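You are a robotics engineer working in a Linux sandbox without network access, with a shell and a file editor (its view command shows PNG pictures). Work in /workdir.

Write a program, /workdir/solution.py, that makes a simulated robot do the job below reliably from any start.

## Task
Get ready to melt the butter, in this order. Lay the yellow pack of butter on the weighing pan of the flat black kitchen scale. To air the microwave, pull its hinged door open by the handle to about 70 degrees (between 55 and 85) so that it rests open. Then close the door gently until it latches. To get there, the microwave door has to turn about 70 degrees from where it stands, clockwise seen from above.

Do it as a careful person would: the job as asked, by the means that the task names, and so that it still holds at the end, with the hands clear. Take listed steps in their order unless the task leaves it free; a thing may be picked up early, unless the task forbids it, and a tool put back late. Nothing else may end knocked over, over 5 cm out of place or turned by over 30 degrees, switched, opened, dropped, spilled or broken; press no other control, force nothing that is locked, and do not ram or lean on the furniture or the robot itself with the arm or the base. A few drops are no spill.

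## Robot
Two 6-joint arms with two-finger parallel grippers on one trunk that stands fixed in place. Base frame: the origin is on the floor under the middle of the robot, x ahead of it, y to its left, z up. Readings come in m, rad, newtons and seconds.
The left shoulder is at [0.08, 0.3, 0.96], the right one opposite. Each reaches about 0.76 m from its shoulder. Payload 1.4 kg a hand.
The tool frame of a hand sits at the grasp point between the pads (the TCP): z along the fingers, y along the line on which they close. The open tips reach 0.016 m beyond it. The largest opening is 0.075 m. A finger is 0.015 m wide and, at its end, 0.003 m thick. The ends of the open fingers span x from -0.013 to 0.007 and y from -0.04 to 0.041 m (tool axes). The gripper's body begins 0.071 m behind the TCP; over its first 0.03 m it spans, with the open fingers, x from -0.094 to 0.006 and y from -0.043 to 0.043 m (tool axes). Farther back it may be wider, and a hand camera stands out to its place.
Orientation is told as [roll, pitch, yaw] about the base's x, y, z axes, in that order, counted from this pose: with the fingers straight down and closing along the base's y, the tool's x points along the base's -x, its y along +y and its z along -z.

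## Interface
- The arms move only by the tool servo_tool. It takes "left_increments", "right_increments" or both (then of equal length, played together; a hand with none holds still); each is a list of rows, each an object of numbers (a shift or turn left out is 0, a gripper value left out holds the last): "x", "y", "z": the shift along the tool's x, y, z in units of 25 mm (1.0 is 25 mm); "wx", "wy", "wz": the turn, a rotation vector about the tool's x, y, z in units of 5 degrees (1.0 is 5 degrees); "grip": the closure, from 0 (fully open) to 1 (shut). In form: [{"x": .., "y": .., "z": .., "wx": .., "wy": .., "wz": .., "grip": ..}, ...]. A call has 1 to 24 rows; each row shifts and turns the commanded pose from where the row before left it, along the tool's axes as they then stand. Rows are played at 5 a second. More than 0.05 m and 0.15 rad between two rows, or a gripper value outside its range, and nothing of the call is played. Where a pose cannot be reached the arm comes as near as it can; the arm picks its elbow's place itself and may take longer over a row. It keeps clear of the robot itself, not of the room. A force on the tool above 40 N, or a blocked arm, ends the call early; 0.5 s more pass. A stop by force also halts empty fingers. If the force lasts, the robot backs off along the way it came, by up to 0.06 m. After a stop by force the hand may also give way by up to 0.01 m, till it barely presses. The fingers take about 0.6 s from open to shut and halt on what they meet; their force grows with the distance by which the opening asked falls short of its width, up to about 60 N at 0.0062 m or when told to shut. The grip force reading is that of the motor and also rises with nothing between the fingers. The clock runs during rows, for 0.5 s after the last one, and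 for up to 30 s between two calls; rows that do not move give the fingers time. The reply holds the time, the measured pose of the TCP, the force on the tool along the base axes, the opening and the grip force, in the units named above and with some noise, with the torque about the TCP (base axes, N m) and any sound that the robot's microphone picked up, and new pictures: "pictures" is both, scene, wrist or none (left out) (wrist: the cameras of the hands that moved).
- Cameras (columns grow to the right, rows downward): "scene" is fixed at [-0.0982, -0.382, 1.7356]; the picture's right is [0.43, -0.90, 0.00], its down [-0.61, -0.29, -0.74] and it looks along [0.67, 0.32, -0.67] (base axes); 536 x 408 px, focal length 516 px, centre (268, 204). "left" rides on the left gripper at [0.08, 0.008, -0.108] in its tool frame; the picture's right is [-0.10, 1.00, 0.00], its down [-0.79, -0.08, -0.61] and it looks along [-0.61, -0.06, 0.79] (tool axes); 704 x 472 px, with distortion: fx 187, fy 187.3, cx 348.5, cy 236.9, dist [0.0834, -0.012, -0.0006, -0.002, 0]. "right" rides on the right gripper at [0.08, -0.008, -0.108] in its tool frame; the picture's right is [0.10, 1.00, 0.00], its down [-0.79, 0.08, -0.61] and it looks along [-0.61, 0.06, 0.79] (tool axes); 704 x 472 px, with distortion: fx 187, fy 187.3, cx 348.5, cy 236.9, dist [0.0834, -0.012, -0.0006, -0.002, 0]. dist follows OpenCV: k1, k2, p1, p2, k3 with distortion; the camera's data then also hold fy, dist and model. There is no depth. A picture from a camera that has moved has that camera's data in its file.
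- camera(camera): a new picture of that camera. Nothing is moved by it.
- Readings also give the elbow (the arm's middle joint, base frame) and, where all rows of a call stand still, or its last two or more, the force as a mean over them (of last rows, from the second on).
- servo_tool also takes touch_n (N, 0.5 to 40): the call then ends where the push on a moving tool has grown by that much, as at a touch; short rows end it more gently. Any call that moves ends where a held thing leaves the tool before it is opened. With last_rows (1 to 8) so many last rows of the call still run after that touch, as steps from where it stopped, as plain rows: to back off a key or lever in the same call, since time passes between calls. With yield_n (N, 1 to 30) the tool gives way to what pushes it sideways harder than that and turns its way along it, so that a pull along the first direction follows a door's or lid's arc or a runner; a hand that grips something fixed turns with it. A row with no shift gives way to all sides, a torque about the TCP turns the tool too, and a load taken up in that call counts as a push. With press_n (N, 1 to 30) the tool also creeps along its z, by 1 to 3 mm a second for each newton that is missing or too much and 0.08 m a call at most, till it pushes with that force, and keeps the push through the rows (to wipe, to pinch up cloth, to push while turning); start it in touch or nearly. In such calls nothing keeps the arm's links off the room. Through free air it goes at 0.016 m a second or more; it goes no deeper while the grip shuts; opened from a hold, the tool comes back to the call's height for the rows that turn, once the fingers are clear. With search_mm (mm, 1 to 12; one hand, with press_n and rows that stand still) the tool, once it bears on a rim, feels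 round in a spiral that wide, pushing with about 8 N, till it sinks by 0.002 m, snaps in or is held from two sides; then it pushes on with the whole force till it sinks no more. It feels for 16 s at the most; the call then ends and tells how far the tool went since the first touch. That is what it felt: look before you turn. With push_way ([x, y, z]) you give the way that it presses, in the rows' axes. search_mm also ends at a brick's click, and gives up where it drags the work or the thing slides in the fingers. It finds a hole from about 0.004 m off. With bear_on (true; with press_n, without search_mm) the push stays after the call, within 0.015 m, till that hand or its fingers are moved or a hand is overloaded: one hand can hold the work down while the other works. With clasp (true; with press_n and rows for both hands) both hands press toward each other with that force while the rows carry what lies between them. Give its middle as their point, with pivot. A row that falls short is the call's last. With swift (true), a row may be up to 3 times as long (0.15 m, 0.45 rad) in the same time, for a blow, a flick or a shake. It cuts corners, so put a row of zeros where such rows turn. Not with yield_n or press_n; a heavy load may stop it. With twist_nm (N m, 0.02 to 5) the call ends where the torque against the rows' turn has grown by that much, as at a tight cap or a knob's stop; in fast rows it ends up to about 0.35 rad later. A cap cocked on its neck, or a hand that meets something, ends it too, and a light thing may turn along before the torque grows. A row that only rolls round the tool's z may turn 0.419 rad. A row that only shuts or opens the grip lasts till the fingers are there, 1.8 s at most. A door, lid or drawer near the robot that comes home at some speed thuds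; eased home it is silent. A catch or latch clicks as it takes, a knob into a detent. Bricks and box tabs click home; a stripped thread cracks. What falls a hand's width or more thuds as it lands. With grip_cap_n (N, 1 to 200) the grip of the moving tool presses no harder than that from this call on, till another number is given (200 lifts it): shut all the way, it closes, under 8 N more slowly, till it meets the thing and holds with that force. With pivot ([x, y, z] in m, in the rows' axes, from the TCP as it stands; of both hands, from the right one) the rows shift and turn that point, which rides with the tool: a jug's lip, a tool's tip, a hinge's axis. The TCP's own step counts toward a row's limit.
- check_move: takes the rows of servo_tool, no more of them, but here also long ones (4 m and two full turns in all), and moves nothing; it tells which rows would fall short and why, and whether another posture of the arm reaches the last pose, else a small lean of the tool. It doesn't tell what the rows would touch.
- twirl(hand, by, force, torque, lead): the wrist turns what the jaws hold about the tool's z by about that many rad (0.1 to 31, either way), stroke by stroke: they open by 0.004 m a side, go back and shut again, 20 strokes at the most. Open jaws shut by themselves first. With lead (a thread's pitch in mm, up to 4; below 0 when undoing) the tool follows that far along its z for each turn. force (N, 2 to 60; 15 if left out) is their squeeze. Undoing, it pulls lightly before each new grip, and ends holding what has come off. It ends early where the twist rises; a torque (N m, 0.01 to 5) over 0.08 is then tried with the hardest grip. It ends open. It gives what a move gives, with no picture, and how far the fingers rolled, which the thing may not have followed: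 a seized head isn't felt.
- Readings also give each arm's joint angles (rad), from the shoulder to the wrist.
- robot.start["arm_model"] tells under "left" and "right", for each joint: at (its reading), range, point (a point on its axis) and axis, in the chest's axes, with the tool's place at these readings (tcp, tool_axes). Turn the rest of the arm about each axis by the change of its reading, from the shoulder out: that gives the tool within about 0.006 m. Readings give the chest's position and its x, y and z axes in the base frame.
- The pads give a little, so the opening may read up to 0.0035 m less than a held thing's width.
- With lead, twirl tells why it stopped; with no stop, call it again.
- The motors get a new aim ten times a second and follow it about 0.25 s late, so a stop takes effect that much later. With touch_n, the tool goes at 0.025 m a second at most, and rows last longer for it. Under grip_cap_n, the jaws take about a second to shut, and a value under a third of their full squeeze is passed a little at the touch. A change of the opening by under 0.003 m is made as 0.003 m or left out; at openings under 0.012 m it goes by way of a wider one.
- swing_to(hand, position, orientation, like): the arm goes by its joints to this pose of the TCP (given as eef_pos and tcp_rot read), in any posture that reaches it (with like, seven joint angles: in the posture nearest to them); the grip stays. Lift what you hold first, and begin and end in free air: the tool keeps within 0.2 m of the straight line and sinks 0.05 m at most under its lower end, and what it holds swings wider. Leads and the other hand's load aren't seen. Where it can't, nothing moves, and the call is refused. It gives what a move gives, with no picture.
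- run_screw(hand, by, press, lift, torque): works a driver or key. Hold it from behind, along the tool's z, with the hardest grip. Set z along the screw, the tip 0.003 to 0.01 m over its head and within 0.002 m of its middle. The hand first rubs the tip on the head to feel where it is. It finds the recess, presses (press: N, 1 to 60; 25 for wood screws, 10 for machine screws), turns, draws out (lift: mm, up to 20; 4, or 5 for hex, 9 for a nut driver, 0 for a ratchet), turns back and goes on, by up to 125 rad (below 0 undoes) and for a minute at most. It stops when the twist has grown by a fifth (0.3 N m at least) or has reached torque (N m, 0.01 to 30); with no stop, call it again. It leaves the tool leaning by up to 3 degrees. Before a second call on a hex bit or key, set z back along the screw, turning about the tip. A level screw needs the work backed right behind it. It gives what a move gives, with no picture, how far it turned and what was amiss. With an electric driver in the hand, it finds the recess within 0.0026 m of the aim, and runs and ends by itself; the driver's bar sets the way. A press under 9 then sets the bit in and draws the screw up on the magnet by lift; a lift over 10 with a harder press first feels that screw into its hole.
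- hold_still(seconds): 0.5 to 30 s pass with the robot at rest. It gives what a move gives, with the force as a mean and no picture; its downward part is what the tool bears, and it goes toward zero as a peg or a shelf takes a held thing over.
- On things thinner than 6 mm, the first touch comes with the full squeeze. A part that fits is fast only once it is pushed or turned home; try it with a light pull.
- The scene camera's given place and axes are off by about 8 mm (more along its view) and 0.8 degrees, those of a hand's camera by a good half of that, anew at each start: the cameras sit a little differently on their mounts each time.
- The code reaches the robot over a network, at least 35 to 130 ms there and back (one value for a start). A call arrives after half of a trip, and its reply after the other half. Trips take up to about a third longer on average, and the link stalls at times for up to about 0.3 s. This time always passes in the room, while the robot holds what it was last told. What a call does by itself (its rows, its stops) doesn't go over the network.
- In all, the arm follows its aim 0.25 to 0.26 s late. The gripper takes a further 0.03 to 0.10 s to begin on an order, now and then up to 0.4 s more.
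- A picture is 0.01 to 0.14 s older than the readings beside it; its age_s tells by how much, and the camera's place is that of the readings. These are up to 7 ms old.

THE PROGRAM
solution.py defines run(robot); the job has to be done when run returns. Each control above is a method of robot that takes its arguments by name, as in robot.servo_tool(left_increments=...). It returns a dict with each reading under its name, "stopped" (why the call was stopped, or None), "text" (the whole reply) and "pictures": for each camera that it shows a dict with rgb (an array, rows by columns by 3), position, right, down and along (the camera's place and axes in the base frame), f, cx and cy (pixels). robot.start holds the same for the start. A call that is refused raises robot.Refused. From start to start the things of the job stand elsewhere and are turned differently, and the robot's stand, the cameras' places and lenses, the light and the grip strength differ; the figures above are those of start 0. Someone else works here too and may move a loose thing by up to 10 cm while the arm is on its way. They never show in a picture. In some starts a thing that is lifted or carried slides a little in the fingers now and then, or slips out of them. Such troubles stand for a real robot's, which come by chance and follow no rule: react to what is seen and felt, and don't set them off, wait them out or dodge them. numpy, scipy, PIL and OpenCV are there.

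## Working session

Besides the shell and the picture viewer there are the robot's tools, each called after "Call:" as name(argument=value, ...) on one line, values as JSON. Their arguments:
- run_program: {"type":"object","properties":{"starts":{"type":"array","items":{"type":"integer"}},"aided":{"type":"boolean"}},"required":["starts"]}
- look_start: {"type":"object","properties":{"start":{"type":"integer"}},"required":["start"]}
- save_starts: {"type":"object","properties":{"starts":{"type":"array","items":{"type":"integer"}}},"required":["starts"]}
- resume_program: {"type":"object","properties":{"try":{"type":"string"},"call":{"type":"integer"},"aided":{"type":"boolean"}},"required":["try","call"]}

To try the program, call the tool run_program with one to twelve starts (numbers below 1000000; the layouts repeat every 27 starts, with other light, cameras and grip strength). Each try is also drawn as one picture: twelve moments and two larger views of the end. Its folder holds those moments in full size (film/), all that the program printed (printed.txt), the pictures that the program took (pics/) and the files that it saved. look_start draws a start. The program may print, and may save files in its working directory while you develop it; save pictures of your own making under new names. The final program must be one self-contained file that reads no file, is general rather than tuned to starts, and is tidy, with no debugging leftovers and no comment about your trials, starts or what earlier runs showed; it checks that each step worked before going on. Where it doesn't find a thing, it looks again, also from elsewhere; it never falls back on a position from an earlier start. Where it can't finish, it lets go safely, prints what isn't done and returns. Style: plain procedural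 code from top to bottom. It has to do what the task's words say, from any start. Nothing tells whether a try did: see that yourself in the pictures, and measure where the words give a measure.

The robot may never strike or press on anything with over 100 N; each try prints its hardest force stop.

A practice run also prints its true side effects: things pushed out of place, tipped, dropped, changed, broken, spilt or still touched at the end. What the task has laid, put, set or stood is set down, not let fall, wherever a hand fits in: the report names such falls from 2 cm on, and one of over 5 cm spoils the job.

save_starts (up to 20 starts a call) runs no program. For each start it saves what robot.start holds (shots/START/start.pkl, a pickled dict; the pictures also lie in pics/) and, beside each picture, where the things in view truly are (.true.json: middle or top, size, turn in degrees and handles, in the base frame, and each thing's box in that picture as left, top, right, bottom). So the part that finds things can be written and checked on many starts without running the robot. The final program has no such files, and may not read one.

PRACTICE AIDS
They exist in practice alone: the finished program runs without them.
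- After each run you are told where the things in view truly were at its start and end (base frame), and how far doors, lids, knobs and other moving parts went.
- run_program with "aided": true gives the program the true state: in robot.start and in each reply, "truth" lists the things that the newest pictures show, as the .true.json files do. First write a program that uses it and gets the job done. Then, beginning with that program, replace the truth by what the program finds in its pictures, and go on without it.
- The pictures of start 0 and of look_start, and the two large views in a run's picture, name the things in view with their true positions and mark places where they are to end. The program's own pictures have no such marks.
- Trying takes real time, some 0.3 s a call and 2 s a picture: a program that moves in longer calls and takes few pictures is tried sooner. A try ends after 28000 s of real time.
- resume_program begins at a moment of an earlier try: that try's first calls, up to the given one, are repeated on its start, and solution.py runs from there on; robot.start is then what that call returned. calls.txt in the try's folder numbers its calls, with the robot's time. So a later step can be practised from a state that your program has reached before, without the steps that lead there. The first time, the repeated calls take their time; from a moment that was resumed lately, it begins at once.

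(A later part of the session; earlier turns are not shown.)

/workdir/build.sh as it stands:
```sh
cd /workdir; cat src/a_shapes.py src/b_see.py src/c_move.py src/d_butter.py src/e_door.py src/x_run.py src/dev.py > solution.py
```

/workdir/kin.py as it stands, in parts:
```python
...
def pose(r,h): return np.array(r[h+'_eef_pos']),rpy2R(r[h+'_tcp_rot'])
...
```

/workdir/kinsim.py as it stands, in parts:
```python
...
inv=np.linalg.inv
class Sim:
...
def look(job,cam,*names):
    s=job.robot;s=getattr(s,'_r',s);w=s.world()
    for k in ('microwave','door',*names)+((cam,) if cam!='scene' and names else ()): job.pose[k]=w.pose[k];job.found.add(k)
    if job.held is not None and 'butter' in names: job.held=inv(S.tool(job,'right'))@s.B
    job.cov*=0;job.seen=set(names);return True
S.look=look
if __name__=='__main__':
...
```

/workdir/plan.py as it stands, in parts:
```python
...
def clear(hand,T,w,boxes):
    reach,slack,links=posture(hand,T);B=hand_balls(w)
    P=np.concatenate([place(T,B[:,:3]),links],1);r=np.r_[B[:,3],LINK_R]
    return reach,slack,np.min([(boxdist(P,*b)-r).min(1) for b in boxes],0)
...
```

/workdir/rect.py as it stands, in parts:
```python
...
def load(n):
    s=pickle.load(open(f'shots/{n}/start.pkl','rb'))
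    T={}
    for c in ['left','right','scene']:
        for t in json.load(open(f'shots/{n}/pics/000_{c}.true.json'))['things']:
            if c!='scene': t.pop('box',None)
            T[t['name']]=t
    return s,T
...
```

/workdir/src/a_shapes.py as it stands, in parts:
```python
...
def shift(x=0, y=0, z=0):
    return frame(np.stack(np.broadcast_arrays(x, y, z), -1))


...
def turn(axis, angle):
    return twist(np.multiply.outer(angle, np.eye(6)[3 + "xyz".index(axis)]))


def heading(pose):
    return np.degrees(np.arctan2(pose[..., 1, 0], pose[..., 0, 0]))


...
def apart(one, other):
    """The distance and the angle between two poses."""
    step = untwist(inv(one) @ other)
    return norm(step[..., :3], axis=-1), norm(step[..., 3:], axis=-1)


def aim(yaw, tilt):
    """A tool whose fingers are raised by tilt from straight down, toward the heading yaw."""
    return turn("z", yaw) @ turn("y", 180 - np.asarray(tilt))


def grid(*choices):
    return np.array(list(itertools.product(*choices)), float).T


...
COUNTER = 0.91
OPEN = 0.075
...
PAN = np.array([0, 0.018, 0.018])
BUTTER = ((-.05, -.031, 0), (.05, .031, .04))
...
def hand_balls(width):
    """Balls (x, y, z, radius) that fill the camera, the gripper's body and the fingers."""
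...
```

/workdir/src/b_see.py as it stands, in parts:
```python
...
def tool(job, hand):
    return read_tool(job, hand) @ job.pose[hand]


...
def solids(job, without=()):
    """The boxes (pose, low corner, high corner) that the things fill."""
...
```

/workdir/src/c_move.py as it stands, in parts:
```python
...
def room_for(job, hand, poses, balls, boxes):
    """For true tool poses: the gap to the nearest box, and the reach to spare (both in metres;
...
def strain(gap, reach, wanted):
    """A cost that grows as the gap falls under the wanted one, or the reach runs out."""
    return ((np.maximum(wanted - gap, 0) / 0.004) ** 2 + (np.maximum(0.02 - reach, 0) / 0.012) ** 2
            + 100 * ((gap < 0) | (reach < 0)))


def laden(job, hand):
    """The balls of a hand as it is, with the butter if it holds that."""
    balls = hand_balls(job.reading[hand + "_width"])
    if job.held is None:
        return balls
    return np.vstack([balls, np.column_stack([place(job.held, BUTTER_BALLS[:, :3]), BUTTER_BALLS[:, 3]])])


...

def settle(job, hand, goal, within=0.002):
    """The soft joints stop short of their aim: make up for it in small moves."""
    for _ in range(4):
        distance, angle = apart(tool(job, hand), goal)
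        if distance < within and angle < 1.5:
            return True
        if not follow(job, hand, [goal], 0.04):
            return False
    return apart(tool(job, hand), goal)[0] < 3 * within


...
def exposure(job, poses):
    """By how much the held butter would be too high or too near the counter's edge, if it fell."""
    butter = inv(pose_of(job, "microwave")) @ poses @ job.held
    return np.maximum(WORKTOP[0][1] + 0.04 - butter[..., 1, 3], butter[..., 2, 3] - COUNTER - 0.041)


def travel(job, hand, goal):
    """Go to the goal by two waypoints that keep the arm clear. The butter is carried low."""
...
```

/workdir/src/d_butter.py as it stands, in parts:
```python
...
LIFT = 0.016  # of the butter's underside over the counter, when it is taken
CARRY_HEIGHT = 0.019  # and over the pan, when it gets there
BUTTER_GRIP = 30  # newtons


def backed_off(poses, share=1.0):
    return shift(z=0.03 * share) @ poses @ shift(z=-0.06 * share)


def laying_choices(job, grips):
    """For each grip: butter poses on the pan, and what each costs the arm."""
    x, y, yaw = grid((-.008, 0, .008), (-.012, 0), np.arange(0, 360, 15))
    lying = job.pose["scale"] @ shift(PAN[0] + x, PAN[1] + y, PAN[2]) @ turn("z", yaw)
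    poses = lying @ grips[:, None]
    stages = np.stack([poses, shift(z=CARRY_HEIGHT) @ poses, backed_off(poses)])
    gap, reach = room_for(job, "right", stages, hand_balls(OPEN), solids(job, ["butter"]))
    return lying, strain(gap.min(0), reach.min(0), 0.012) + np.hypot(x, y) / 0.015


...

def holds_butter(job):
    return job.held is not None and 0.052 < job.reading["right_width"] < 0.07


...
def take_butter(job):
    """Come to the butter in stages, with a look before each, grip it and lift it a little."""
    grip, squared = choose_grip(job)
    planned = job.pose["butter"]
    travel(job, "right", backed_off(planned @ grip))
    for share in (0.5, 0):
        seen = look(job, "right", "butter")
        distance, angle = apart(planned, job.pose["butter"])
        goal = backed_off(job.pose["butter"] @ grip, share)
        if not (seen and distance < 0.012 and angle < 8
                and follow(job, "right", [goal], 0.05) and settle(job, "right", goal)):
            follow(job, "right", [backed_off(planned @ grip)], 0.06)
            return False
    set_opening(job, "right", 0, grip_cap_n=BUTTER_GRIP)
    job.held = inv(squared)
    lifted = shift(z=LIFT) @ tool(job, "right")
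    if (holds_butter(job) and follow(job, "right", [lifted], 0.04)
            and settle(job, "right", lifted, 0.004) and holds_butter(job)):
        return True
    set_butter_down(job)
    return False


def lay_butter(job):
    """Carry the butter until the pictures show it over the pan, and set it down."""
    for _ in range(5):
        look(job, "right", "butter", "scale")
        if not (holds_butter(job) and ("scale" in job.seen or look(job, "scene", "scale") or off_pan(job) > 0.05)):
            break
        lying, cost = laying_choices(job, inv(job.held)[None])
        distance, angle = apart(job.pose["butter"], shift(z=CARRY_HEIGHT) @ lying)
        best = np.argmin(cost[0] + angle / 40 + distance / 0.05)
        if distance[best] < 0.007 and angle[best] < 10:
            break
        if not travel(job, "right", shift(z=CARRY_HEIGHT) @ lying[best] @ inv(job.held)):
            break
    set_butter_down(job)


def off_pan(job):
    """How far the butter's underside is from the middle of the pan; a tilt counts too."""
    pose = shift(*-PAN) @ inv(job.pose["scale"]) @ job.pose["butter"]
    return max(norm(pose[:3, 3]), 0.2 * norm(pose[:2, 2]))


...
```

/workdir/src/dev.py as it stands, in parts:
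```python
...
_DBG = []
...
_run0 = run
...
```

```bash
cd /workdir; python - <<'E'
s=open('src/d_butter.py').read()
a=s.index('def laying_choices(');b=s.index('def holds_butter(')
s=s[:a]+'''def handling_cost(job, poses, lift):
    """What it costs the arm to come to these tool poses, or to leave them, at the butter."""
    stages = np.stack([poses, shift(z=lift) @ poses, backed_off(poses, 0.5), backed_off(poses)])
    gap, reach = room_for(job, "right", stages, hand_balls(OPEN), solids(job, ["butter"]))
    return strain(gap.min(0), reach.min(0), 0.012)


def laying_choices(job, grips):
    """Butter poses on the pan, and what each costs the arm with each of the grips."""
    x, y, yaw = grid((-.008, 0, .008), (-.012, 0), np.arange(0, 360, 15))
    lying = job.pose["scale"] @ shift(PAN[0] + x, PAN[1] + y, PAN[2]) @ turn("z", yaw)
    return lying, handling_cost(job, lying @ grips[:, None], CARRY_HEIGHT) + np.hypot(x, y) / 0.015


def choose_grip(job):
    """The grip (a tool pose in the butter's frame) that suits both taking and laying best,
    and the same grip once the shut fingers have squared the butter up."""
    end, tilt, lean, skew, along, height = grid((0, 180), np.arange(-20, 76, 5), np.arange(-28, 29, 7),
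                                                np.arange(-14, 15, 7), np.arange(-.045, .02, .0075), (.024, .029, .034))
    middle = turn("z", end) @ shift(along, 0, height)
    grips, squared = middle @ turn("z", skew) @ turn("x", lean) @ aim(0, tilt), middle @ aim(0, tilt)
    poses = job.pose["butter"] @ grips
    beside, _ = room_for(job, "right", poses, hand_balls(OPEN), [(job.pose["butter"], *BUTTER)])
    cost = ((np.maximum(0.005 - beside, 0) / 0.002) ** 2 + abs(lean) / 5 + abs(skew) / 6
            + (along / 0.015) ** 2 + 50 * height + ((tilt - 35) / 40) ** 2)
    order = np.flatnonzero(beside > -0.001)
    cost[order] += handling_cost(job, poses[order], LIFT)
    order = order[cost[order].argsort()]
    few = order[np.sort(np.unique(tilt[order] + along[order], return_index=True)[1])[:50]]
    if not few.size or cost[few[0]] > 100:
        raise RuntimeError("the butter lies where the hand cannot take it")
    best = few[np.argmin(cost[few] + np.minimum(laying_choices(job, squared[few])[1].min(1), REGRIP))]
    job.last_grip = [round(v[best], 4) for v in (end, tilt, lean, skew, along, height, beside)], cost[best], laying_choices(job, squared[[best]])[1].min()
    return grips[best], squared[best]


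'''+s[b:]
s=s.replace('''BUTTER_GRIP = 30  # newtons
''','''BUTTER_GRIP = 30  # newtons
REGRIP = 15  # the cost beyond which the butter is rather put down and taken anew
''')
s=s.replace('''    for share in (0.5, 0):
''','''    for share, within in ((0.5, 0.004), (0, 0.0025)):
''').replace('and settle(job, "right", goal)):','and settle(job, "right", goal, within)):')
s=s.replace('''def lay_butter(job):''','''def bring_nearer(job):
    """Carry the butter to a spot on the counter where it can be taken by a plainer grip."""
    x, y, yaw = grid(np.arange(-.08, .09, .02), np.arange(-.08, .09, .02), np.arange(-60, 61, 15))
    butter = job.pose["butter"]
    lying = shift(butter[0, 3] + x, butter[1, 3] + y, COUNTER) @ turn("z", heading(butter) + yaw)
    poses = lying @ inv(job.held)
    plain = turn("z", np.array([[0], [180]])) @ shift(-.01, 0, .029) @ aim(0, 40)
    cost = (strain(*room_for(job, "right", shift(z=LIFT) @ poses, laden(job, "right"), solids(job, ["butter"])), 0.012)
            + handling_cost(job, poses, 0) + handling_cost(job, lying @ plain, LIFT).min(0) / 2
            + 100 * (exposure(job, poses) > 0) + np.hypot(x, y) / 0.05 + abs(yaw) / 40)
    travel(job, "right", shift(z=LIFT) @ poses[cost.argmin()])


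def lay_butter(job):''')
s=s.replace('''        distance, angle = apart(job.pose["butter"], shift(z=CARRY_HEIGHT) @ lying)
''','''        if cost.min() > 1.5 * REGRIP and off_pan(job) > 0.1:
            bring_nearer(job)
            break
        distance, angle = apart(job.pose["butter"], shift(z=CARRY_HEIGHT) @ lying)
''')
open('src/d_butter.py','w').write(s)
s=open('src/c_move.py').read()
s=s.replace("def settle(job, hand, goal, within=0.002):","def settle(job, hand, goal, within):").replace("    for _ in range(4):\n        distance, angle = apart(tool(job, hand), goal)","    for _ in range(5):\n        distance, angle = apart(tool(job, hand), goal)")
open('src/c_move.py','w').write(s)
s=open('kinsim.py').read()
s=s.replace("for k in ('microwave','door',*names)","for k in ('microwave','door',*names)").replace("S.look=look","S.look=look;S.photograph=lambda *a:None;S.fit_mount=lambda *a:None")
open('kinsim.py','w').write(s)
E
sh build.sh
cat > t29.py <<'E'
import kinsim,solution as S,pickle,sys,time,numpy as np
S.air_microwave=S.shut_microwave=lambda j:None
cases=pickle.load(open('tmp/hard.pkl','rb'))
for q,(n,B) in enumerate(cases):
    if q%2!=int(sys.argv[1]): continue
    s=kinsim.Sim(n,q,0);s.B=B;t=time.time();S._DBG.clear();S.print=lambda m:print(q,n,m[:4] if m[0]=='D' else m,end=' ')
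    S._run0(s);print('calls %d'%s.calls,' '.join('%s %.0f/%.0f'%(k,v[0]*1000,v[1]*1000) for k,v in s.worst.items()),'%.0fs'%(time.time()-t))
    for l in S._DBG:
        if 'butter grip' in l: print(l[:130])
E
python t29.py 0 > tmp/a.txt 2>&1 & python t29.py 1 > tmp/b.txt 2>&1; wait; cat tmp/a.txt tmp/b.txt
```

```text
0 14 Done calls 23 find_mr 38/20 travelr 35/14 take_br 11/1 carry 11/15 set_bur 12/76 28s
   butter grip ([180.0, 75.0, 7.0, 14.0, -0.0375, 0.029, 0.0014], 18.33455437963061, 203.8040987847255)
   butter grip ([180.0, 50.0, 0.0, 0.0, 0.0, 0.029, 0.0065], 1.6002216076824736, 0.0)
2 17 Done calls 14 find_mr 31/21 travelr 7/57 take_br 3/88 carry 9/86 set_bur 8/77 23s
   butter grip ([0.0, 55.0, -7.0, -14.0, -0.0225, 0.029, 0.0015], 15.944598483758938, 0.0)
4 3 Not done: lay the butter on the scale; open the microwave's door; shut the door (the butter does not come to lie on the pan). calls 63 find_mr 39/21 travelr 49/35 take_br 8/10 set_bur 8/10 81s
   butter grip ([180.0, 60.0, 14.0, -14.0, -0.0375, 0.034, 0.0026], 17.263554042644554, 0.0)
   butter grip ([180.0, 60.0, 14.0, -14.0, -0.0375, 0.034, 0.0026], 17.263554042644554, 0.0)
   butter grip ([180.0, 60.0, 14.0, -14.0, -0.0375, 0.034, 0.0026], 17.263554042644554, 0.0)
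   butter grip ([180.0, 60.0, 14.0, -14.0, -0.0375, 0.034, 0.0026], 17.263554042644554, 0.0)
   butter grip ([180.0, 60.0, 14.0, -14.0, -0.0375, 0.034, 0.0026], 17.263554042644554, 0.0)
   butter grip ([180.0, 60.0, 14.0, -14.0, -0.0375, 0.034, 0.0026], 17.263554042644554, 0.0)
   butter grip ([180.0, 60.0, 14.0, -14.0, -0.0375, 0.034, 0.0026], 17.263554042644554, 0.0)
   butter grip ([180.0, 60.0, 14.0, -14.0, -0.0375, 0.034, 0.0026], 17.263554042644554, 0.0)
   butter grip ([180.0, 60.0, 14.0, -14.0, -0.0375, 0.034, 0.0026], 17.263554042644554, 0.0)
   butter grip ([180.0, 60.0, 14.0, -14.0, -0.0375, 0.034, 0.0026], 17.263554042644554, 0.0)
6 19 Done calls 14 find_mr 37/21 travelr 40/19 take_br 11/21 carry 9/40 set_bur 8/134 4s
   butter grip ([0.0, 55.0, 14.0, 14.0, 0.0, 0.034, -0.0004], 14.504936116032445, 0.0)
8 25 Done calls 13 find_mr 36/21 travelr 37/17 take_br 12/20 carry 14/36 set_bur 10/151 4s
   butter grip ([180.0, 60.0, 14.0, 14.0, 0.0, 0.034, -0.0004], 14.715129147932535, 0.0)
10 3 Not done: lay the butter on the scale; open the microwave's door; shut the door (the butter does not come to lie on the pan). calls 63 find_mr 35/21 travelr 52/33 take_br 5/5 set_bur 5/5 26s
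   butter grip ([180.0, 60.0, 14.0, -7.0, -0.045, 0.034, 0.0037], 21.53653472145063, 0.0)
   butter grip ([180.0, 60.0, 14.0, -7.0, -0.045, 0.034, 0.0037], 21.53653472145063, 0.0)
   butter grip ([180.0, 60.0, 14.0, -7.0, -0.045, 0.034, 0.0037], 21.53653472145063, 0.0)
   butter grip ([180.0, 60.0, 14.0, -7.0, -0.045, 0.034, 0.0037], 21.53653472145063, 0.0)
   butter grip ([180.0, 60.0, 14.0, -7.0, -0.045, 0.034, 0.0037], 21.53653472145063, 0.0)
   butter grip ([180.0, 60.0, 14.0, -7.0, -0.045, 0.034, 0.0037], 21.53653472145063, 0.0)
   butter grip ([180.0, 60.0, 14.0, -7.0, -0.045, 0.034, 0.0037], 21.53653472145063, 0.0)
   butter grip ([180.0, 60.0, 14.0, -7.0, -0.045, 0.034, 0.0037], 21.53653472145063, 0.0)
   butter grip ([180.0, 60.0, 14.0, -7.0, -0.045, 0.034, 0.0037], 21.53653472145063, 0.0)
   butter grip ([180.0, 60.0, 14.0, -7.0, -0.045, 0.034, 0.0037], 21.53653472145063, 0.0)
1 3 Not done: lay the butter on the scale; open the microwave's door; shut the door (the butter does not come to lie on the pan). calls 63 find_mr 33/21 travelr 44/35 take_br 12/6 set_bur 12/6 79s
   butter grip ([180.0, 60.0, 14.0, 0.0, -0.0375, 0.034, 0.0029], 14.640074666256856, 0.0)
   butter grip ([180.0, 60.0, 14.0, 0.0, -0.0375, 0.034, 0.0029], 14.640074666256856, 0.0)
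   butter grip ([180.0, 60.0, 14.0, 0.0, -0.0375, 0.034, 0.0029], 14.640074666256856, 0.0)
   butter grip ([180.0, 60.0, 14.0, 0.0, -0.0375, 0.034, 0.0029], 14.640074666256856, 0.0)
   butter grip ([180.0, 60.0, 14.0, 0.0, -0.0375, 0.034, 0.0029], 14.640074666256856, 0.0)
   butter grip ([180.0, 60.0, 14.0, 0.0, -0.0375, 0.034, 0.0029], 14.640074666256856, 0.0)
   butter grip ([180.0, 60.0, 14.0, 0.0, -0.0375, 0.034, 0.0029], 14.640074666256856, 0.0)
   butter grip ([180.0, 60.0, 14.0, 0.0, -0.0375, 0.034, 0.0029], 14.640074666256856, 0.0)
   butter grip ([180.0, 60.0, 14.0, 0.0, -0.0375, 0.034, 0.0029], 14.640074666256856, 0.0)
   butter grip ([180.0, 60.0, 14.0, 0.0, -0.0375, 0.034, 0.0029], 14.640074666256856, 0.0)
3 21 Done calls 13 find_mr 38/19 travelr 19/52 take_br 2/103 carry 15/114 set_bur 4/111 23s
   butter grip ([0.0, 50.0, -21.0, 0.0, -0.015, 0.034, -0.0003], 20.418649732903525, 0.0)
5 6 Done calls 13 find_mr 68/21 travelr 27/8 take_br 4/16 carry 9/25 set_bur 2/99 21s
   butter grip ([0.0, 35.0, 21.0, 0.0, -0.015, 0.034, -0.0008], 19.93402516667448, 0.0)
Traceback (most recent call last):
  File "/workdir/solution.py", line 1099, in choose_grip
    try: return _cg(job)
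                ~~~^^^^^
  File "/workdir/solution.py", line 814, in choose_grip
    raise RuntimeError("the butter lies where the hand cannot take it")
RuntimeError: the butter lies where the hand cannot take it

During handling of the above exception, another exception occurred:

Traceback (most recent call last):
  File "/workdir/t29.py", line 7, in <module>
    S._run0(s);print('calls %d'%s.calls,' '.join('%s %.0f/%.0f'%(k,v[0]*1000,v[1]*1000) for k,v in s.worst.items()),'%.0fs'%(time.time()-t))
    ~~~~~~~^^^
  File "/workdir/solution.py", line 1046, in run
    step(job)
    ~~~~^^^^^
  File "/workdir/solution.py", line 909, in weigh_butter
    if take_butter(job):
       ~~~~~~~~~~~^^^^^
  File "/workdir/solution.py", line 845, in take_butter
    grip, squared = choose_grip(job)
                    ~~~~~~~~~~~^^^^^
  File "/workdir/solution.py", line 1100, in choose_grip
    finally: _p('   butter grip', job.last_grip)
                                  ^^^^^^^^^^^^^
AttributeError: 'types.SimpleNamespace' object has no attribute 'last_grip'
```

```bash
cd /workdir && ls && wc -l src/*.py && cat build.sh && cat src/a_shapes.py
```

```text
ba.py
build.sh
fake.py
kin.py
kinsim.py
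mont.py
pics
plan.py
rect.py
relook.py
replay.py
runs
shots
solution.py
src
start0
t1.py
t10.py
t11.py
t12.py
t13.py
t14.py
t15.py
t16.py
t17.py
t18.py
t19.py
t2.py
t20.py
t21.py
t22.py
t23.py
t24.py
t25.py
t26.py
t27.py
t28.py
t29.py
t3.py
t4.py
t5.py
t6.py
t7.py
t8.py
t9.py
tab.py
tab2.py
tmp
vis.py
  198 src/a_shapes.py
  398 src/b_see.py
  144 src/c_move.py
  175 src/d_butter.py
   52 src/dev.py
  112 src/e_door.py
   26 src/x_run.py
    8 src/x_survey.py
 1113 total
cd /workdir; cat src/a_shapes.py src/b_see.py src/c_move.py src/d_butter.py src/e_door.py src/x_run.py src/dev.py > solution.py
"""Lay the butter on the scale, air the microwave, and shut its door again.

Poses are 4x4 matrices in the base frame, in metres and degrees. The things are found by
fitting their outlines to the pictures. The same fit tells how far each hand truly lies from
its readings, so all moves are planned for the true hand.
"""
import itertools
from types import SimpleNamespace

import cv2
import numpy as np
from numpy.linalg import inv, norm
from scipy.ndimage import map_coordinates
from scipy.spatial.transform import Rotation


# ---------------------------------------------------------------- poses

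def frame(origin=(0, 0, 0), axes=np.eye(3)):
    origin, axes = np.asarray(origin, float), np.asarray(axes, float)
    pose = np.zeros(np.broadcast_shapes(origin.shape[:-1], axes.shape[:-2]) + (4, 4))
    pose[..., :3, :3], pose[..., :3, 3], pose[..., 3, 3] = axes, origin, 1
    return pose


def shift(x=0, y=0, z=0):
    return frame(np.stack(np.broadcast_arrays(x, y, z), -1))


def twist(step):
    """The pose for a shift and a rotation vector (degrees), six numbers in all."""
    step = np.asarray(step, float)
    axes = Rotation.from_rotvec(step[..., 3:].reshape(-1, 3), degrees=True).as_matrix()
    return frame(step[..., :3], axes.reshape(step.shape[:-1] + (3, 3)))


def untwist(pose):
    spin = Rotation.from_matrix(pose[..., :3, :3].reshape(-1, 3, 3)).as_rotvec(degrees=True)
    return np.concatenate([pose[..., :3, 3], spin.reshape(pose.shape[:-2] + (3,))], -1)


def turn(axis, angle):
    return twist(np.multiply.outer(angle, np.eye(6)[3 + "xyz".index(axis)]))


def heading(pose):
    return np.degrees(np.arctan2(pose[..., 1, 0], pose[..., 0, 0]))


def place(pose, points):
    return np.asarray(points) @ np.swapaxes(pose[..., :3, :3], -1, -2) + pose[..., None, :3, 3]


def between(start, goal, count):
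    """Evenly spaced poses after start, up to and with goal."""
    shares = np.arange(1, count + 1)[:, None] / count
    return start[..., None, :, :] @ twist(untwist(inv(start) @ goal)[..., None, :] * shares)


def apart(one, other):
    """The distance and the angle between two poses."""
    step = untwist(inv(one) @ other)
    return norm(step[..., :3], axis=-1), norm(step[..., 3:], axis=-1)


def aim(yaw, tilt):
    """A tool whose fingers are raised by tilt from straight down, toward the heading yaw."""
    return turn("z", yaw) @ turn("y", 180 - np.asarray(tilt))


def grid(*choices):
    return np.array(list(itertools.product(*choices)), float).T


# ---------------------------------------------------------------- shapes

EITHER = (0, 0, 0)


def edge(start, end, inward, count, faces=((0, -1, 0), EITHER)):
    """Samples of an edge: a point, one along the edge, one on its dark side (the point itself
    if either side may be the darker), and the normals of the two faces that meet there.
    The edge shows where just one of them is seen."""
    start, end, inward = (np.array(v, float) for v in (start, end, inward))
    points = np.linspace(start, end, count + 2)[1:-1]
    ahead = points + 0.001 * (end - start) / norm(end - start)
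    inside = points + 0.001 * np.sign(inward)
    return np.stack(np.broadcast_arrays(points, ahead, inside, *np.array(faces, float)), 1)


def dark_panel(left, right, low, high, y, across, up, seen_from=(0, -1, 0)):
    faces = (seen_from, EITHER)
    return np.concatenate([edge((left, y, low), (right, y, low), (0, 0, 1), across, faces),
                           edge((left, y, high), (right, y, high), (0, 0, -1), across, faces),
                           edge((left, y, low), (left, y, high), (1, 0, 0), up, faces),
                           edge((right, y, low), (right, y, high), (-1, 0, 0), up, faces)])


def bar_edges():
    """The handle's round bar, as a prism with eight faces."""
    corners = place(turn("z", np.arange(0, 360, 45)), [(1, 0, 0), (1, -.414, 0), (1, .414, 0)])
    return np.concatenate([edge(BAR + .0056 * out - (0, 0, .09), BAR + .0056 * out + (0, 0, .09), EITHER, 12, faces)
                           for out, *faces in corners])


def box_edges(low, high, axes, spacing, corner):
    """The edges of a box that run along the given axes, short of its rounded corners."""
    middle, half, edges = np.add(low, high) / 2, np.subtract(high, low) / 2, []
    for axis, (a, b) in itertools.product(axes, itertools.product((-1, 1), repeat=2)):
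        along, one, other = np.roll(np.eye(3), -axis, 0) * [[1], [a], [b]]
        centre, reach = middle + (one + other) * half, along * (half - corner)
        edges.append(edge(centre - reach, centre + reach, -one - other,
                          round(2 * half[axis] / spacing), (one, other)))
    return np.concatenate(edges)


def finger_edges(hand):
    """The outline of the open fingers as their own camera sees it."""
    lines = [((-.0065, -.0375, .0108), (-.0164, -.0375, -.0004), -1, 4),
             ((-.0164, -.0375, -.0004), (-.0332, -.0375, -.0293), -1, 9),
             ((-.0087, .0375, .0121), (-.018, .0375, .002), 1, 4),
             ((-.018, .0375, .002), (-.0436, .0375, -.0362), 1, 9)]
    for side in (-1, 1):
        lines += [((.004, side * .0433, .0054), (.004, side * .0452, -.0052), -side, 4),
                  ((.004, side * .047, -.012), (.004, side * .0593, -.041), -side, 10)]
    edges = np.concatenate([edge(a, b, (0, dark, 0), count, ((1, 0, 0), (0, 0, 0)))
                            for a, b, dark, count in lines])
    return edges * (1, 1 if hand == "right" else -1, 1)


COUNTER = 0.91
OPEN = 0.075

# The microwave's frame: origin on the floor under the hinge, x to the right along its front,
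# y into it. The door's frame is the same, turned about the hinge.
DISPLAY = np.array([0.431, 0, 1.1585])
BAR = np.array([0.3465, -0.0385, 1.061])
BAR_WIDTH = 0.012
CASE = ((-.005, .03, .9), (.486, .4, 1.2))
PANEL = ((.375, 0, .9), (.486, .1, 1.2))
DIAL = ((.41, -.024, 1.045), (.453, 0, 1.089))
KEYS = ((.393, -.005, .95), (.47, 0, .968))
SLAB = ((-.005, 0, .92), (.372, .03, 1.2))
HANDLE = ((.341, -.044, .97), (.353, -.032, 1.153))
POSTS = [((.342, -.04, z - .005), (.352, 0, z + .005)) for z in (.991, 1.131)]
WORKTOP = ((-.1, -.198, 0), (2, .5, COUNTER))
OVEN_FRONT = ((-.1, -.26, 0), (2, 0, .85))
WALL = ((-1, -2, 0), (-.073, 1, 2))
SHELF = ((-.1, -2, 1.185), (.187, -.475, 1.5))
CUPBOARD = ((-.1, .08, 1.36), (1, .5, 2))

# The scale and the butter have their origin in the middle of their underside.
SCALE = ((-.085, -.11, 0), (.085, .11, .018))
TARE = ((.044, -.096, .018), (.064, -.076, .021))
PAN = np.array([0, 0.018, 0.018])
BUTTER = ((-.05, -.031, 0), (.05, .031, .04))

PANEL_EDGES = np.concatenate([dark_panel(.3895, .4725, 1.1425, 1.176, 0, 8, 4),
                              dark_panel(.3937, .4244, .9512, .967, -.0014, 5, 3),
                              dark_panel(.4377, .4685, .9512, .967, -.0014, 5, 3),
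                              edge((.3772, .001, .93), (.3772, .001, 1.19), (-1, 0, 0), 16)])
# Seen at a grazing angle, the window mirrors the room and has no dark outline.
WINDOW_EDGES = dark_panel(.0434, .3188, .972, 1.1564, 0, 20, 14, seen_from=(-.3, -1, 0))
DOOR_EDGES = np.concatenate([WINDOW_EDGES, bar_edges()]
                            + [edge((0, .001, z), (.371, .001, z), EITHER, 12) for z in (.9243, 1.1984)])
END_FACE = ((1, 0, 0), EITHER)
OPEN_DOOR_EDGES = np.concatenate(
    [DOOR_EDGES] + [edge((.371, y, .925), (.371, y, 1.198), EITHER, 20, END_FACE) for y in (.0008, .0288)]
    + [edge((.371, 0, z), (.371, .029, z), EITHER, 3, END_FACE) for z in (.9243, 1.1984)])
LCD_FACE = ((0, 0, 1), (0, 0, 0))
SCALE_EDGES = np.concatenate(
    [box_edges((-.084, -.1085, .01), (.084, .1085, .0165), (0, 1), .014, .012)]
    + [edge((-.03, y, .018), (.03, y, .018), (0, out, 0), 6, LCD_FACE)
       for y, out in ((-.0972, -1), (-.073, 1))]
    + [edge((x, -.0972, .018), (x, -.073, .018), (x, 0, 0), 3, LCD_FACE) for x in (-.03, .03)])
BUTTER_EDGES = box_edges((-.0492, -.0302, .0008), (.0492, .0302, .0392), (0, 1, 2), .006, .002)

# The arm: shoulder, link lengths, and the offset of the TCP from the roll axis.
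SHOULDER = {"right": np.array([0.06, -0.3, 0.96]), "left": np.array([0.06, 0.3, 0.96])}
UPPER_ARM, FOREARM, WRIST, HAND, OFFSET = 0.264, 0.2522, 0.074, 0.1665, 0.044
LINK_RADII = np.array([.05, .06, .065, .065, .063, .058, .054, .05, .047, .045, .04, .04])


def hand_balls(width):
    """Balls (x, y, z, radius) that fill the camera, the gripper's body and the fingers."""
    balls = [(.087, 0, -.117, .022), (.05, 0, -.12, .012), (.015, 0, -.122, .012),
             (-.044, 0, -.12, .034)]
    balls += [(x, y, -.086, .016) for x in (-.006, -.044, -.082) for y in (-.031, 0, .031)]
    for z, back, radius in ((.013, -.004, .003), (0, -.016, .0035), (-.012, -.024, .005),
                            (-.026, -.033, .008), (-.042, -.05, .011), (-.062, -.094, .0125)):
        for x in np.linspace(back + radius, .007 - radius, int((.007 - back) / radius / 2.5) + 1):
            balls += [(x, side * (width / 2 + radius), z, radius) for side in (-1, 1)]
    return np.array(balls)


BUTTER_BALLS = grid(np.linspace(-.042, .042, 6), (-.023, 0, .023), (.008, .032), (.008,)).T
```

```bash
cd /workdir && cat src/b_see.py
```

```text
# ---------------------------------------------------------------- what is known

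# Each of these has a pose and six rows in one joint covariance. For the hands and cameras the
# pose is the step from where they are read to where they truly are; the microwave's pose is
# kept at its display, and the door's is its turn about the hinge.
UNKNOWNS = ("right", "left", "scene", "right camera", "left camera",
            "microwave", "door", "scale", "butter")


def rows_of(name):
    return slice(6 * UNKNOWNS.index(name), 6 * UNKNOWNS.index(name) + 6)


def assume(job, name, pose, spread):
    """Start anew on one unknown, from a pose and the spread of its six numbers."""
    job.pose[name], rows = pose, rows_of(name)
    job.cov[rows], job.cov[:, rows] = 0, 0
    job.cov[rows, rows] = np.diag(np.square(spread))


def doubt(job, name, spread):
    job.cov[rows_of(name), rows_of(name)] += np.diag(np.square(spread))


def new_job(robot):
    size = 6 * len(UNKNOWNS)
    job = SimpleNamespace(robot=robot, reading=robot.start, pose={}, cov=np.zeros((size, size)),
                          found=set(), seen=set(), held=None, heard="", mount_match={"right": 0, "left": 0},
                          rng=np.random.default_rng(0))
    for name in UNKNOWNS:
        assume(job, name, frame(), [0] * 6)
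    for hand in ("right", "left"):
        doubt(job, hand, [.005] * 3 + [2.5] * 3)
    doubt(job, "scene", [.008] * 3 + [.7] * 3)
    return job


def copy_of(job, **poses):
    """A copy to try things on, with some of the poses changed."""
    return SimpleNamespace(**{**vars(job), "pose": {**job.pose, **poses}, "cov": job.cov.copy()})


def read_tool(job, hand):
    spin = Rotation.from_euler("xyz", job.reading[hand + "_tcp_rot"]).as_matrix()
    return frame(job.reading[hand + "_eef_pos"], spin) @ aim(0, 0)


def tool(job, hand):
    return read_tool(job, hand) @ job.pose[hand]


def pose_of(job, name, poses=None):
    """Where a thing or a hand is, by the present estimate or by the given one."""
    poses = poses or job.pose
    if name in ("right", "left"):
        return read_tool(job, name) @ poses[name]
    if name == "microwave":
        return poses[name] @ shift(-DISPLAY[0])
    if name == "door":
        return pose_of(job, "microwave", poses) @ poses[name]
    return poses[name]


def door_angle(job):
    return -heading(job.pose["door"])


def solids(job, without=()):
    """The boxes (pose, low corner, high corner) that the things fill."""
    parts = {"microwave": [CASE, PANEL, DIAL, KEYS], "door": [SLAB] + POSTS, "handle": [HANDLE],
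             "room": [WORKTOP, OVEN_FRONT, WALL, SHELF, CUPBOARD],
             "scale": [SCALE, TARE], "butter": [BUTTER]}
    owner = {"handle": "door", "room": "microwave"}
    return [(pose_of(job, owner.get(part, part)), *box) for part, boxes in parts.items()
            if owner.get(part, part) in job.found and part not in without for box in boxes]


# ---------------------------------------------------------------- pictures

def photograph(job, camera):
    """Take a picture and prepare it: darkness, yellowness, and the pixels that are of use."""
    if camera == "scene":
        reply = job.robot.camera(camera=camera)
    else:
        reply = job.reading = job.robot.servo_tool(**{camera + "_increments": [{}]}, pictures="wrist")
    view = SimpleNamespace(name=camera, **reply["pictures"][camera])
    view.given = frame(view.position, Rotation.from_matrix(
        np.column_stack([view.right, view.down, view.along])).as_matrix())
    view.rgb = view.rgb.astype(np.float32)
    view.rgb *= 130 / np.median(view.rgb, (0, 1))
    grey = view.rgb.mean(2)
    view.dark = -grey / (cv2.GaussianBlur(grey, (0, 0), 12) + 15)
    view.yellow = (view.rgb[..., :2].mean(2) - view.rgb[..., 2]) / 100
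    view.clear = np.zeros(grey.shape, np.uint8)
    view.clear[3:-3, 3:-3] = 1
    if camera != "scene":
        view.mount = inv(read_tool(job, camera)) @ view.given
        mask_own_hand(job, view)
    return view


def camera_pose(job, view, poses=None):
    poses = poses or job.pose
    if view.name == "scene":
        return view.given @ poses["scene"]
    return pose_of(job, view.name, poses) @ view.mount @ poses[view.name + " camera"]


def project(view, points):
    """Pixels of points that are given in the camera's axes."""
    depth = np.maximum(points[..., 2], 0.001)
    x, y = points[..., 0] / depth, points[..., 1] / depth
    k1, k2, p1, p2, k3 = map(float, getattr(view, "dist", [0] * 5))
    r2 = np.minimum(x * x + y * y, 5)
    gain = 1 + r2 * (k1 + r2 * (k2 + r2 * k3))
    u = view.f * (x * gain + 2 * p1 * x * y + p2 * (r2 + 2 * x * x)) + view.cx
    v = getattr(view, "fy", view.f) * (y * gain + p1 * (r2 + 2 * y * y) + 2 * p2 * x * y) + view.cy
    return np.stack([u, v], -1) - 0.5


def pick(image, pixels):
    pixels = pixels.astype(np.float32)
    return cv2.remap(image, pixels[..., 0], pixels[..., 1], cv2.INTER_LINEAR)


def mask_own_hand(job, view):
    half = job.reading[view.name + "_width"] / 2
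    hulls = [grid((-.094, .008), (-.05, .05), (-.1, -.066)).T,
             grid((-.074, -.014), (-.034, .034), (-.18, -.1)).T]
    for side in (-1, 1):
        hulls.append(np.array([(x, side * (half + y), z) for x, y, z in (
            (.007, 0, .016), (.007, .005, .016), (-.006, 0, .016), (-.04, 0, -.036),
            (-.094, 0, -.071), (.006, .026, -.048), (.006, .026, -.071), (.006, 0, -.071))]))
    to_camera = inv(view.mount @ job.pose[view.name + " camera"])
    for hull in hulls:
        outline = cv2.convexHull(project(view, place(to_camera, hull)).round().astype(np.int32))
        cv2.fillConvexPoly(view.clear, outline, 0)
        cv2.polylines(view.clear, [outline], True, 0, 9)


def in_sight(job, view, points, boxes):
    """Which points (base frame) show in the picture and lie behind none of the boxes."""
    camera = camera_pose(job, view)
    local = place(inv(camera), points)
    seen = (local[:, 2] > 0.4 * norm(local, axis=1)) & (pick(view.clear, project(view, local)[None])[0] > 0)
    for pose, low, high in boxes:
        eye = place(inv(pose), camera[None, :3, 3])
        ray = place(inv(pose), points) - eye + 1e-9
        hits = np.stack([(low - eye) / ray, (high - eye) / ray])
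        enter, leave = hits.min(0).max(1), hits.max(0).min(1)
        seen &= (enter > leave) | (leave < 0) | (enter > 1 - 0.006 / norm(ray, axis=1))
    return seen


# ---------------------------------------------------------------- fitting outlines

def outline_in(job, view, parts, steps):
    """For each step of the unknowns: the pixels of the edge samples, their normals, the sign of
    their dark side along these (0 for either), and whether they belong to the outline."""
    names = {view.name, view.name + " camera", "microwave", *parts} & set(UNKNOWNS)
    poses = {name: job.pose[name] @ twist(steps[:, rows_of(name)]) for name in names}
    to_camera = inv(camera_pose(job, view, poses))
    pixels, shown = [], []
    for name, edges in parts.items():
        pose = to_camera @ pose_of(job, name, poses)
        local = place(pose, edges[:, :3].reshape(-1, 3)).reshape(len(steps), -1, 3, 3)
        eye = inv(pose)[:, None, :3, 3] - edges[:, 0]
        facing = np.einsum("knj,nfj->knf", eye, edges[:, 3:]) > 0
        pixels.append(project(view, local))
        shown.append((facing[..., 0] != facing[..., 1]) & (local[..., 0, 2] > 0.02))
    pixels = np.concatenate(pixels, 1)
    normals = (pixels[:, :, 1] - pixels[:, :, 0])[..., ::-1] * (1, -1)
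    normals /= norm(normals, axis=-1, keepdims=True) + 1e-12
    sides = np.sign(((pixels[:, :, 2] - pixels[:, :, 0]) * normals).sum(-1).round(6))
    return pixels[:, :, 0], normals, sides, np.concatenate(shown, 1)


def toward(sides, rise):
    return np.where(sides == 0, abs(rise), sides * rise)


def rough_fits(job, view, parts, image, clear, basis, count):
    """The few draws from the present doubt whose outlines lie best on the picture's edges."""
    sparse = {name: edges[::2] for name, edges in parts.items()}
    draws = 1.3 * job.rng.normal(size=(count, basis.shape[1]))
    for blur, spread in ((5, .3), (3.5, .15), (2.5, .08), (1.5, 0)):
        soft = cv2.GaussianBlur(image, (0, 0), blur)
        slope = np.stack(np.gradient(soft)[::-1], -1) * blur
        slope *= (clear / (norm(slope, axis=-1) + 0.1))[..., None]
        scores = []
        for some in np.array_split(draws, len(draws) // 500 + 1):
            pixels, normals, sides, shown = outline_in(job, view, sparse, some @ basis.T)
            match = (toward(sides, (pick(slope, pixels) * normals).sum(-1)) * shown).sum(1)
            scores.append(match / (shown.sum(1) + 1) - 0.002 * (some ** 2).sum(1))
        best = draws[np.argsort(-np.concatenate(scores))[:count // 50]]
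        brood = np.repeat(best, 20, 0)
        draws = np.concatenate([best, brood + spread * job.rng.normal(size=brood.shape)])
    return best[:3]


def nearest_edges(image, pixels, normals, sides, span):
    """How far along its normal each sample is from the picture's edge, and the edge's contrast."""
    steps = np.arange(-span - 1, span + 1.25, 0.5)
    sideways = normals[:, None, None, ::-1] * (1, -1) * np.array([-1, 0, 1])[:, None]
    spots = pixels[:, None, None] + steps[:, None, None] * normals[:, None, None] + sideways
    profile = map_coordinates(image, [spots[..., 1], spots[..., 0]], order=1, mode="nearest").mean(2)
    rise, steps = toward(sides[:, None], profile[:, 4:] - profile[:, :-4]), steps[2:-2]
    peaks = (rise[:, 1:-1] >= rise[:, :-2]) & (rise[:, 1:-1] >= rise[:, 2:])
    top = 1 + np.argmax(rise[:, 1:-1] * peaks * np.exp(-0.5 * (steps[1:-1] / span) ** 2), 1)
    before, at, after = (rise[np.arange(len(rise)), top + k] for k in (-1, 0, 1))
    fine = 0.25 * (before - after) / np.minimum(before - 2 * at + after, -1e-6)
    return steps[top] + np.clip(fine, -0.25, 0.25), at * peaks[np.arange(len(rise)), top - 1]


def fine_fit(job, view, parts, image, basis, draw, usable):
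    """Draw an outline onto the edges near it. Gives the fit, its weight and the samples met."""
    size = basis.shape[1]
    for span in (8, 5, 4, 3, 2, 2):
        nudged = np.vstack([draw, draw + 0.001 * np.eye(size)])
        pixels, normals, sides, shown = outline_in(job, view, parts, nudged @ basis.T)
        slopes = ((pixels[1:] - pixels[0]) * normals[0]).sum(-1).T / 0.001
        offsets, contrast = nearest_edges(image, pixels[0], normals[0], sides[0], span)
        used, change = shown[0] & usable, np.zeros(size)
        for _ in range(5):
            weights = (used & (contrast > 0.08)) / (1 + (4 * (offsets - slopes @ change) / span) ** 2) / 2
            weight = slopes.T @ (slopes * weights[:, None]) + np.eye(size)
            change = np.linalg.solve(weight, slopes.T @ (weights * offsets) - draw)
        draw = draw + change
    return draw, weight, used, used & (contrast > 0.08) & (abs(offsets - slopes @ change) < 1.4)


def fit(job, view, parts, count=1000):
    """Fit the outlines of the parts to the picture. If they match, learn from it and tell how well."""
    image = view.yellow if "butter" in parts else view.dark
    own_fingers = view.name in parts
    values, vectors = np.linalg.eigh(job.cov)
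    basis = (vectors * np.sqrt(abs(values)))[:, values > 1e-10]
    clear = np.ones_like(view.clear) if own_fingers else view.clear
    best = None
    for draw in [np.zeros(basis.shape[1]), *rough_fits(job, view, parts, image, clear, basis, count)]:
        trial = copy_of(job, **{name: job.pose[name] @ twist(basis[rows_of(name)] @ draw) for name in UNKNOWNS})
        points = np.concatenate([place(pose_of(trial, name), edges[:, 0]) for name, edges in parts.items()])
        usable = own_fingers | in_sight(trial, view, points, solids(trial, {"room", *parts} - {"microwave", "door"}))
        draw, weight, used, met = fine_fit(job, view, parts, image, basis, draw, usable)
        merit = met.sum() - 0.3 * used.sum() - 0.5 * draw @ draw
        if best is None or merit > best[0]:
            best = merit, draw, weight, used.sum(), met.sum()
    _, draw, weight, used, met = best
    job.last_fit = used, met, draw @ draw
    if met < 0.55 * used + 7 or draw @ draw > 40:
        return 0
    job.pose = {name: job.pose[name] @ twist(basis[rows_of(name)] @ draw) for name in UNKNOWNS}
    job.cov = basis @ inv(weight) @ basis.T
    return met / used


def fit_mount(job, view):
    """The open fingers show how a hand's camera sits on its mount. The best fit so far is kept."""
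    name, trial = view.name + " camera", copy_of(job)
    trial.cov[:] = 0
    assume(trial, name, frame(), [.004] * 3 + [.3] * 3)
    match = fit(trial, view, {view.name: finger_edges(view.name)}, 2000)
    if match > job.mount_match[view.name]:
        job.pose[name], job.mount_match[view.name] = trial.pose[name], match


# ---------------------------------------------------------------- finding the things

OUTLINES = {"scale": SCALE_EDGES, "butter": BUTTER_EDGES}


def ray_to_display(job, view):
    """The camera's place and its line of sight to the microwave's cyan digits, or None."""
    red, green, blue = np.moveaxis(view.rgb, 2, 0)
    cyan = np.clip(np.minimum(green, blue) - red - abs(green - blue) - 12, 0, None) * view.clear
    cyan = cv2.GaussianBlur(cyan * (cv2.erode(red, np.ones((7, 7))) < 60), (0, 0), 6)
    if cyan.max() < 0.5:
        return None
    row, column = np.unravel_index(cyan.argmax(), cyan.shape)
    lens = np.array([[view.f, 0, view.cx], [0, view.f, view.cy], [0, 0, 1]])
    flat = cv2.undistortPoints(np.array([[[column, row]]], float), lens, getattr(view, "dist", None))
    camera = camera_pose(job, view)
    ray = camera[:3, :3] @ np.append(flat, 1)
    return camera[:3, 3], ray / norm(ray)


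def spot_microwave(job, view):
    """Search the microwave's front along the line of sight to its display."""
    sight = ray_to_display(job, view)
    if sight is None:
        return False
    eye, ray = sight
    bearing = np.degrees(np.arctan2(ray[1], ray[0]))
    for distance, slant in itertools.product((0.4, 0.55, 0.28), (-45, -10, 25)):
        x, y = eye[:2] + distance * ray[:2] / norm(ray[:2])
        along = np.array([-np.sin(np.radians(-slant)), np.cos(np.radians(slant))])
        assume(job, "microwave", shift(x, y) @ turn("z", bearing + slant - 90), [.012, .012, .002, 0, 0, 12])
        corner = rows_of("microwave").start
        job.cov[corner:corner + 2, corner:corner + 2] += 0.06 ** 2 * np.outer(along, along)
        job.found |= {"microwave", "door"}
        if fit(job, view, {"microwave": PANEL_EDGES, "door": WINDOW_EDGES}, 6000):
            return True
    job.found.clear()
    return False


def fit_front(job, view):
    door = OPEN_DOOR_EDGES if door_angle(job) > 12 else DOOR_EDGES
    return fit(job, view, {"microwave": PANEL_EDGES, "door": door}, 2000)


def spot_door(job, view):
    """Fit the microwave's front with the door at one angle after the other, the nearest first."""
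    row, last = rows_of("door").stop - 1, door_angle(job)
    best, best_match = None, 0.72
    for angle in sorted(np.arange(last % 4 - 4, 100, 4), key=lambda angle: abs(angle - last)):
        trial = copy_of(job)
        assume(trial, "door", turn("z", -angle), [0] * 5 + [1.5])
        match = fit_front(trial, view)
        if match > best_match and trial.cov[row, row] < 0.7:
            best, best_match = trial, match
        if best and best_match > 0.86 - 0.005 * abs(angle - last):
            job.pose, job.cov = best.pose, best.cov
            return True
    return False


def likely_places(job, view, name):
    """The places on the counter that look most like the yellow butter or the black scale."""
    x, y = np.meshgrid(np.arange(0, 0.95, 0.006), np.arange(-0.22, 0.3, 0.006))
    points = place(pose_of(job, "microwave"), np.column_stack([x.ravel(), y.ravel(), np.full(x.size, COUNTER + 0.02)]))
    seen = in_sight(job, view, points, solids(job, ("room", "scale", "butter"))).reshape(x.shape)
    colours = pick(view.rgb, project(view, place(inv(camera_pose(job, view)), points)).reshape(*x.shape, 2))
    grey = colours.mean(2)
    if name == "butter":
        alike, radius = colours[..., :2].min(2) > 1.7 * colours[..., 2] + 12, 4
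    else:
        alike, radius = grey < 0.45 * np.percentile(grey[seen], 75) if seen.any() else seen, 9
    score = cv2.GaussianBlur((alike & seen).astype(np.float32), (0, 0), radius, borderType=cv2.BORDER_CONSTANT)
    places = []
    while score.max() > 0.2 and len(places) < 3:
        row, column = np.unravel_index(score.argmax(), score.shape)
        places.append(points[score.argmax(), :2])
        cv2.circle(score, (int(column), int(row)), 2 * radius, 0, -1)
    return places


def rests_on_scale(job, point):
    x, y, _ = place(inv(job.pose["scale"]), [point])[0]
    return "scale" in job.found and abs(x) < SCALE[1][0] and abs(y) < SCALE[1][1]


def spot(job, view, name):
    """Find the scale or the butter: near where it last was, or else anywhere on the counter."""
    parts = {name: OUTLINES[name]}
    last = job.pose[name]
    if name in job.found:
        doubt(job, name, [.004, .004, .001, 0, 0, 3])
        if fit(job, view, parts):
            return True
    for x, y in likely_places(job, view, name):
        z = COUNTER + (PAN[2] if name == "butter" and rests_on_scale(job, (x, y, COUNTER)) else 0)
        yaw = heading(pose_of(job, "microwave"))
        for spread in ([.015, .015, .002, 0, 0, 45], [.015, .015, .008, 6, 6, 45]):
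            assume(job, name, shift(x, y, z) @ turn("z", yaw), spread)
            if fit(job, view, parts, 4000):
                job.found.add(name)
                return True
    assume(job, name, last, [.01, .01, .002, 0, 0, 5])
    return False


def spot_in_hand(job, view):
    """Find how the butter lies between the fingers."""
    assume(job, "butter", tool(job, "right") @ job.held, [.008, .002, .004, 2, 6, 2])
    seen = fit(job, view, {"butter": BUTTER_EDGES}, 2000)
    job.held = inv(tool(job, "right")) @ job.pose["butter"]
    return seen


def look(job, camera, *names):
    """Take a picture, and tell whether it shows all the named things."""
    view = photograph(job, camera)
    if camera != "scene" and job.reading[camera + "_width"] > OPEN - 0.002:
        fit_mount(job, view)
    if "door" in names:
        seen = {"door": spot_door(job, view)}
    else:
        seen = {"microwave": fit_front(job, view) if job.found else spot_microwave(job, view)}
    for name in names:
        if name == "butter" and job.held is not None:
            seen[name] = spot_in_hand(job, view)
        elif name in OUTLINES:
            seen[name] = spot(job, view, name)
    job.seen = {name for name in seen if seen[name]}
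    return job.seen >= set(names)
```

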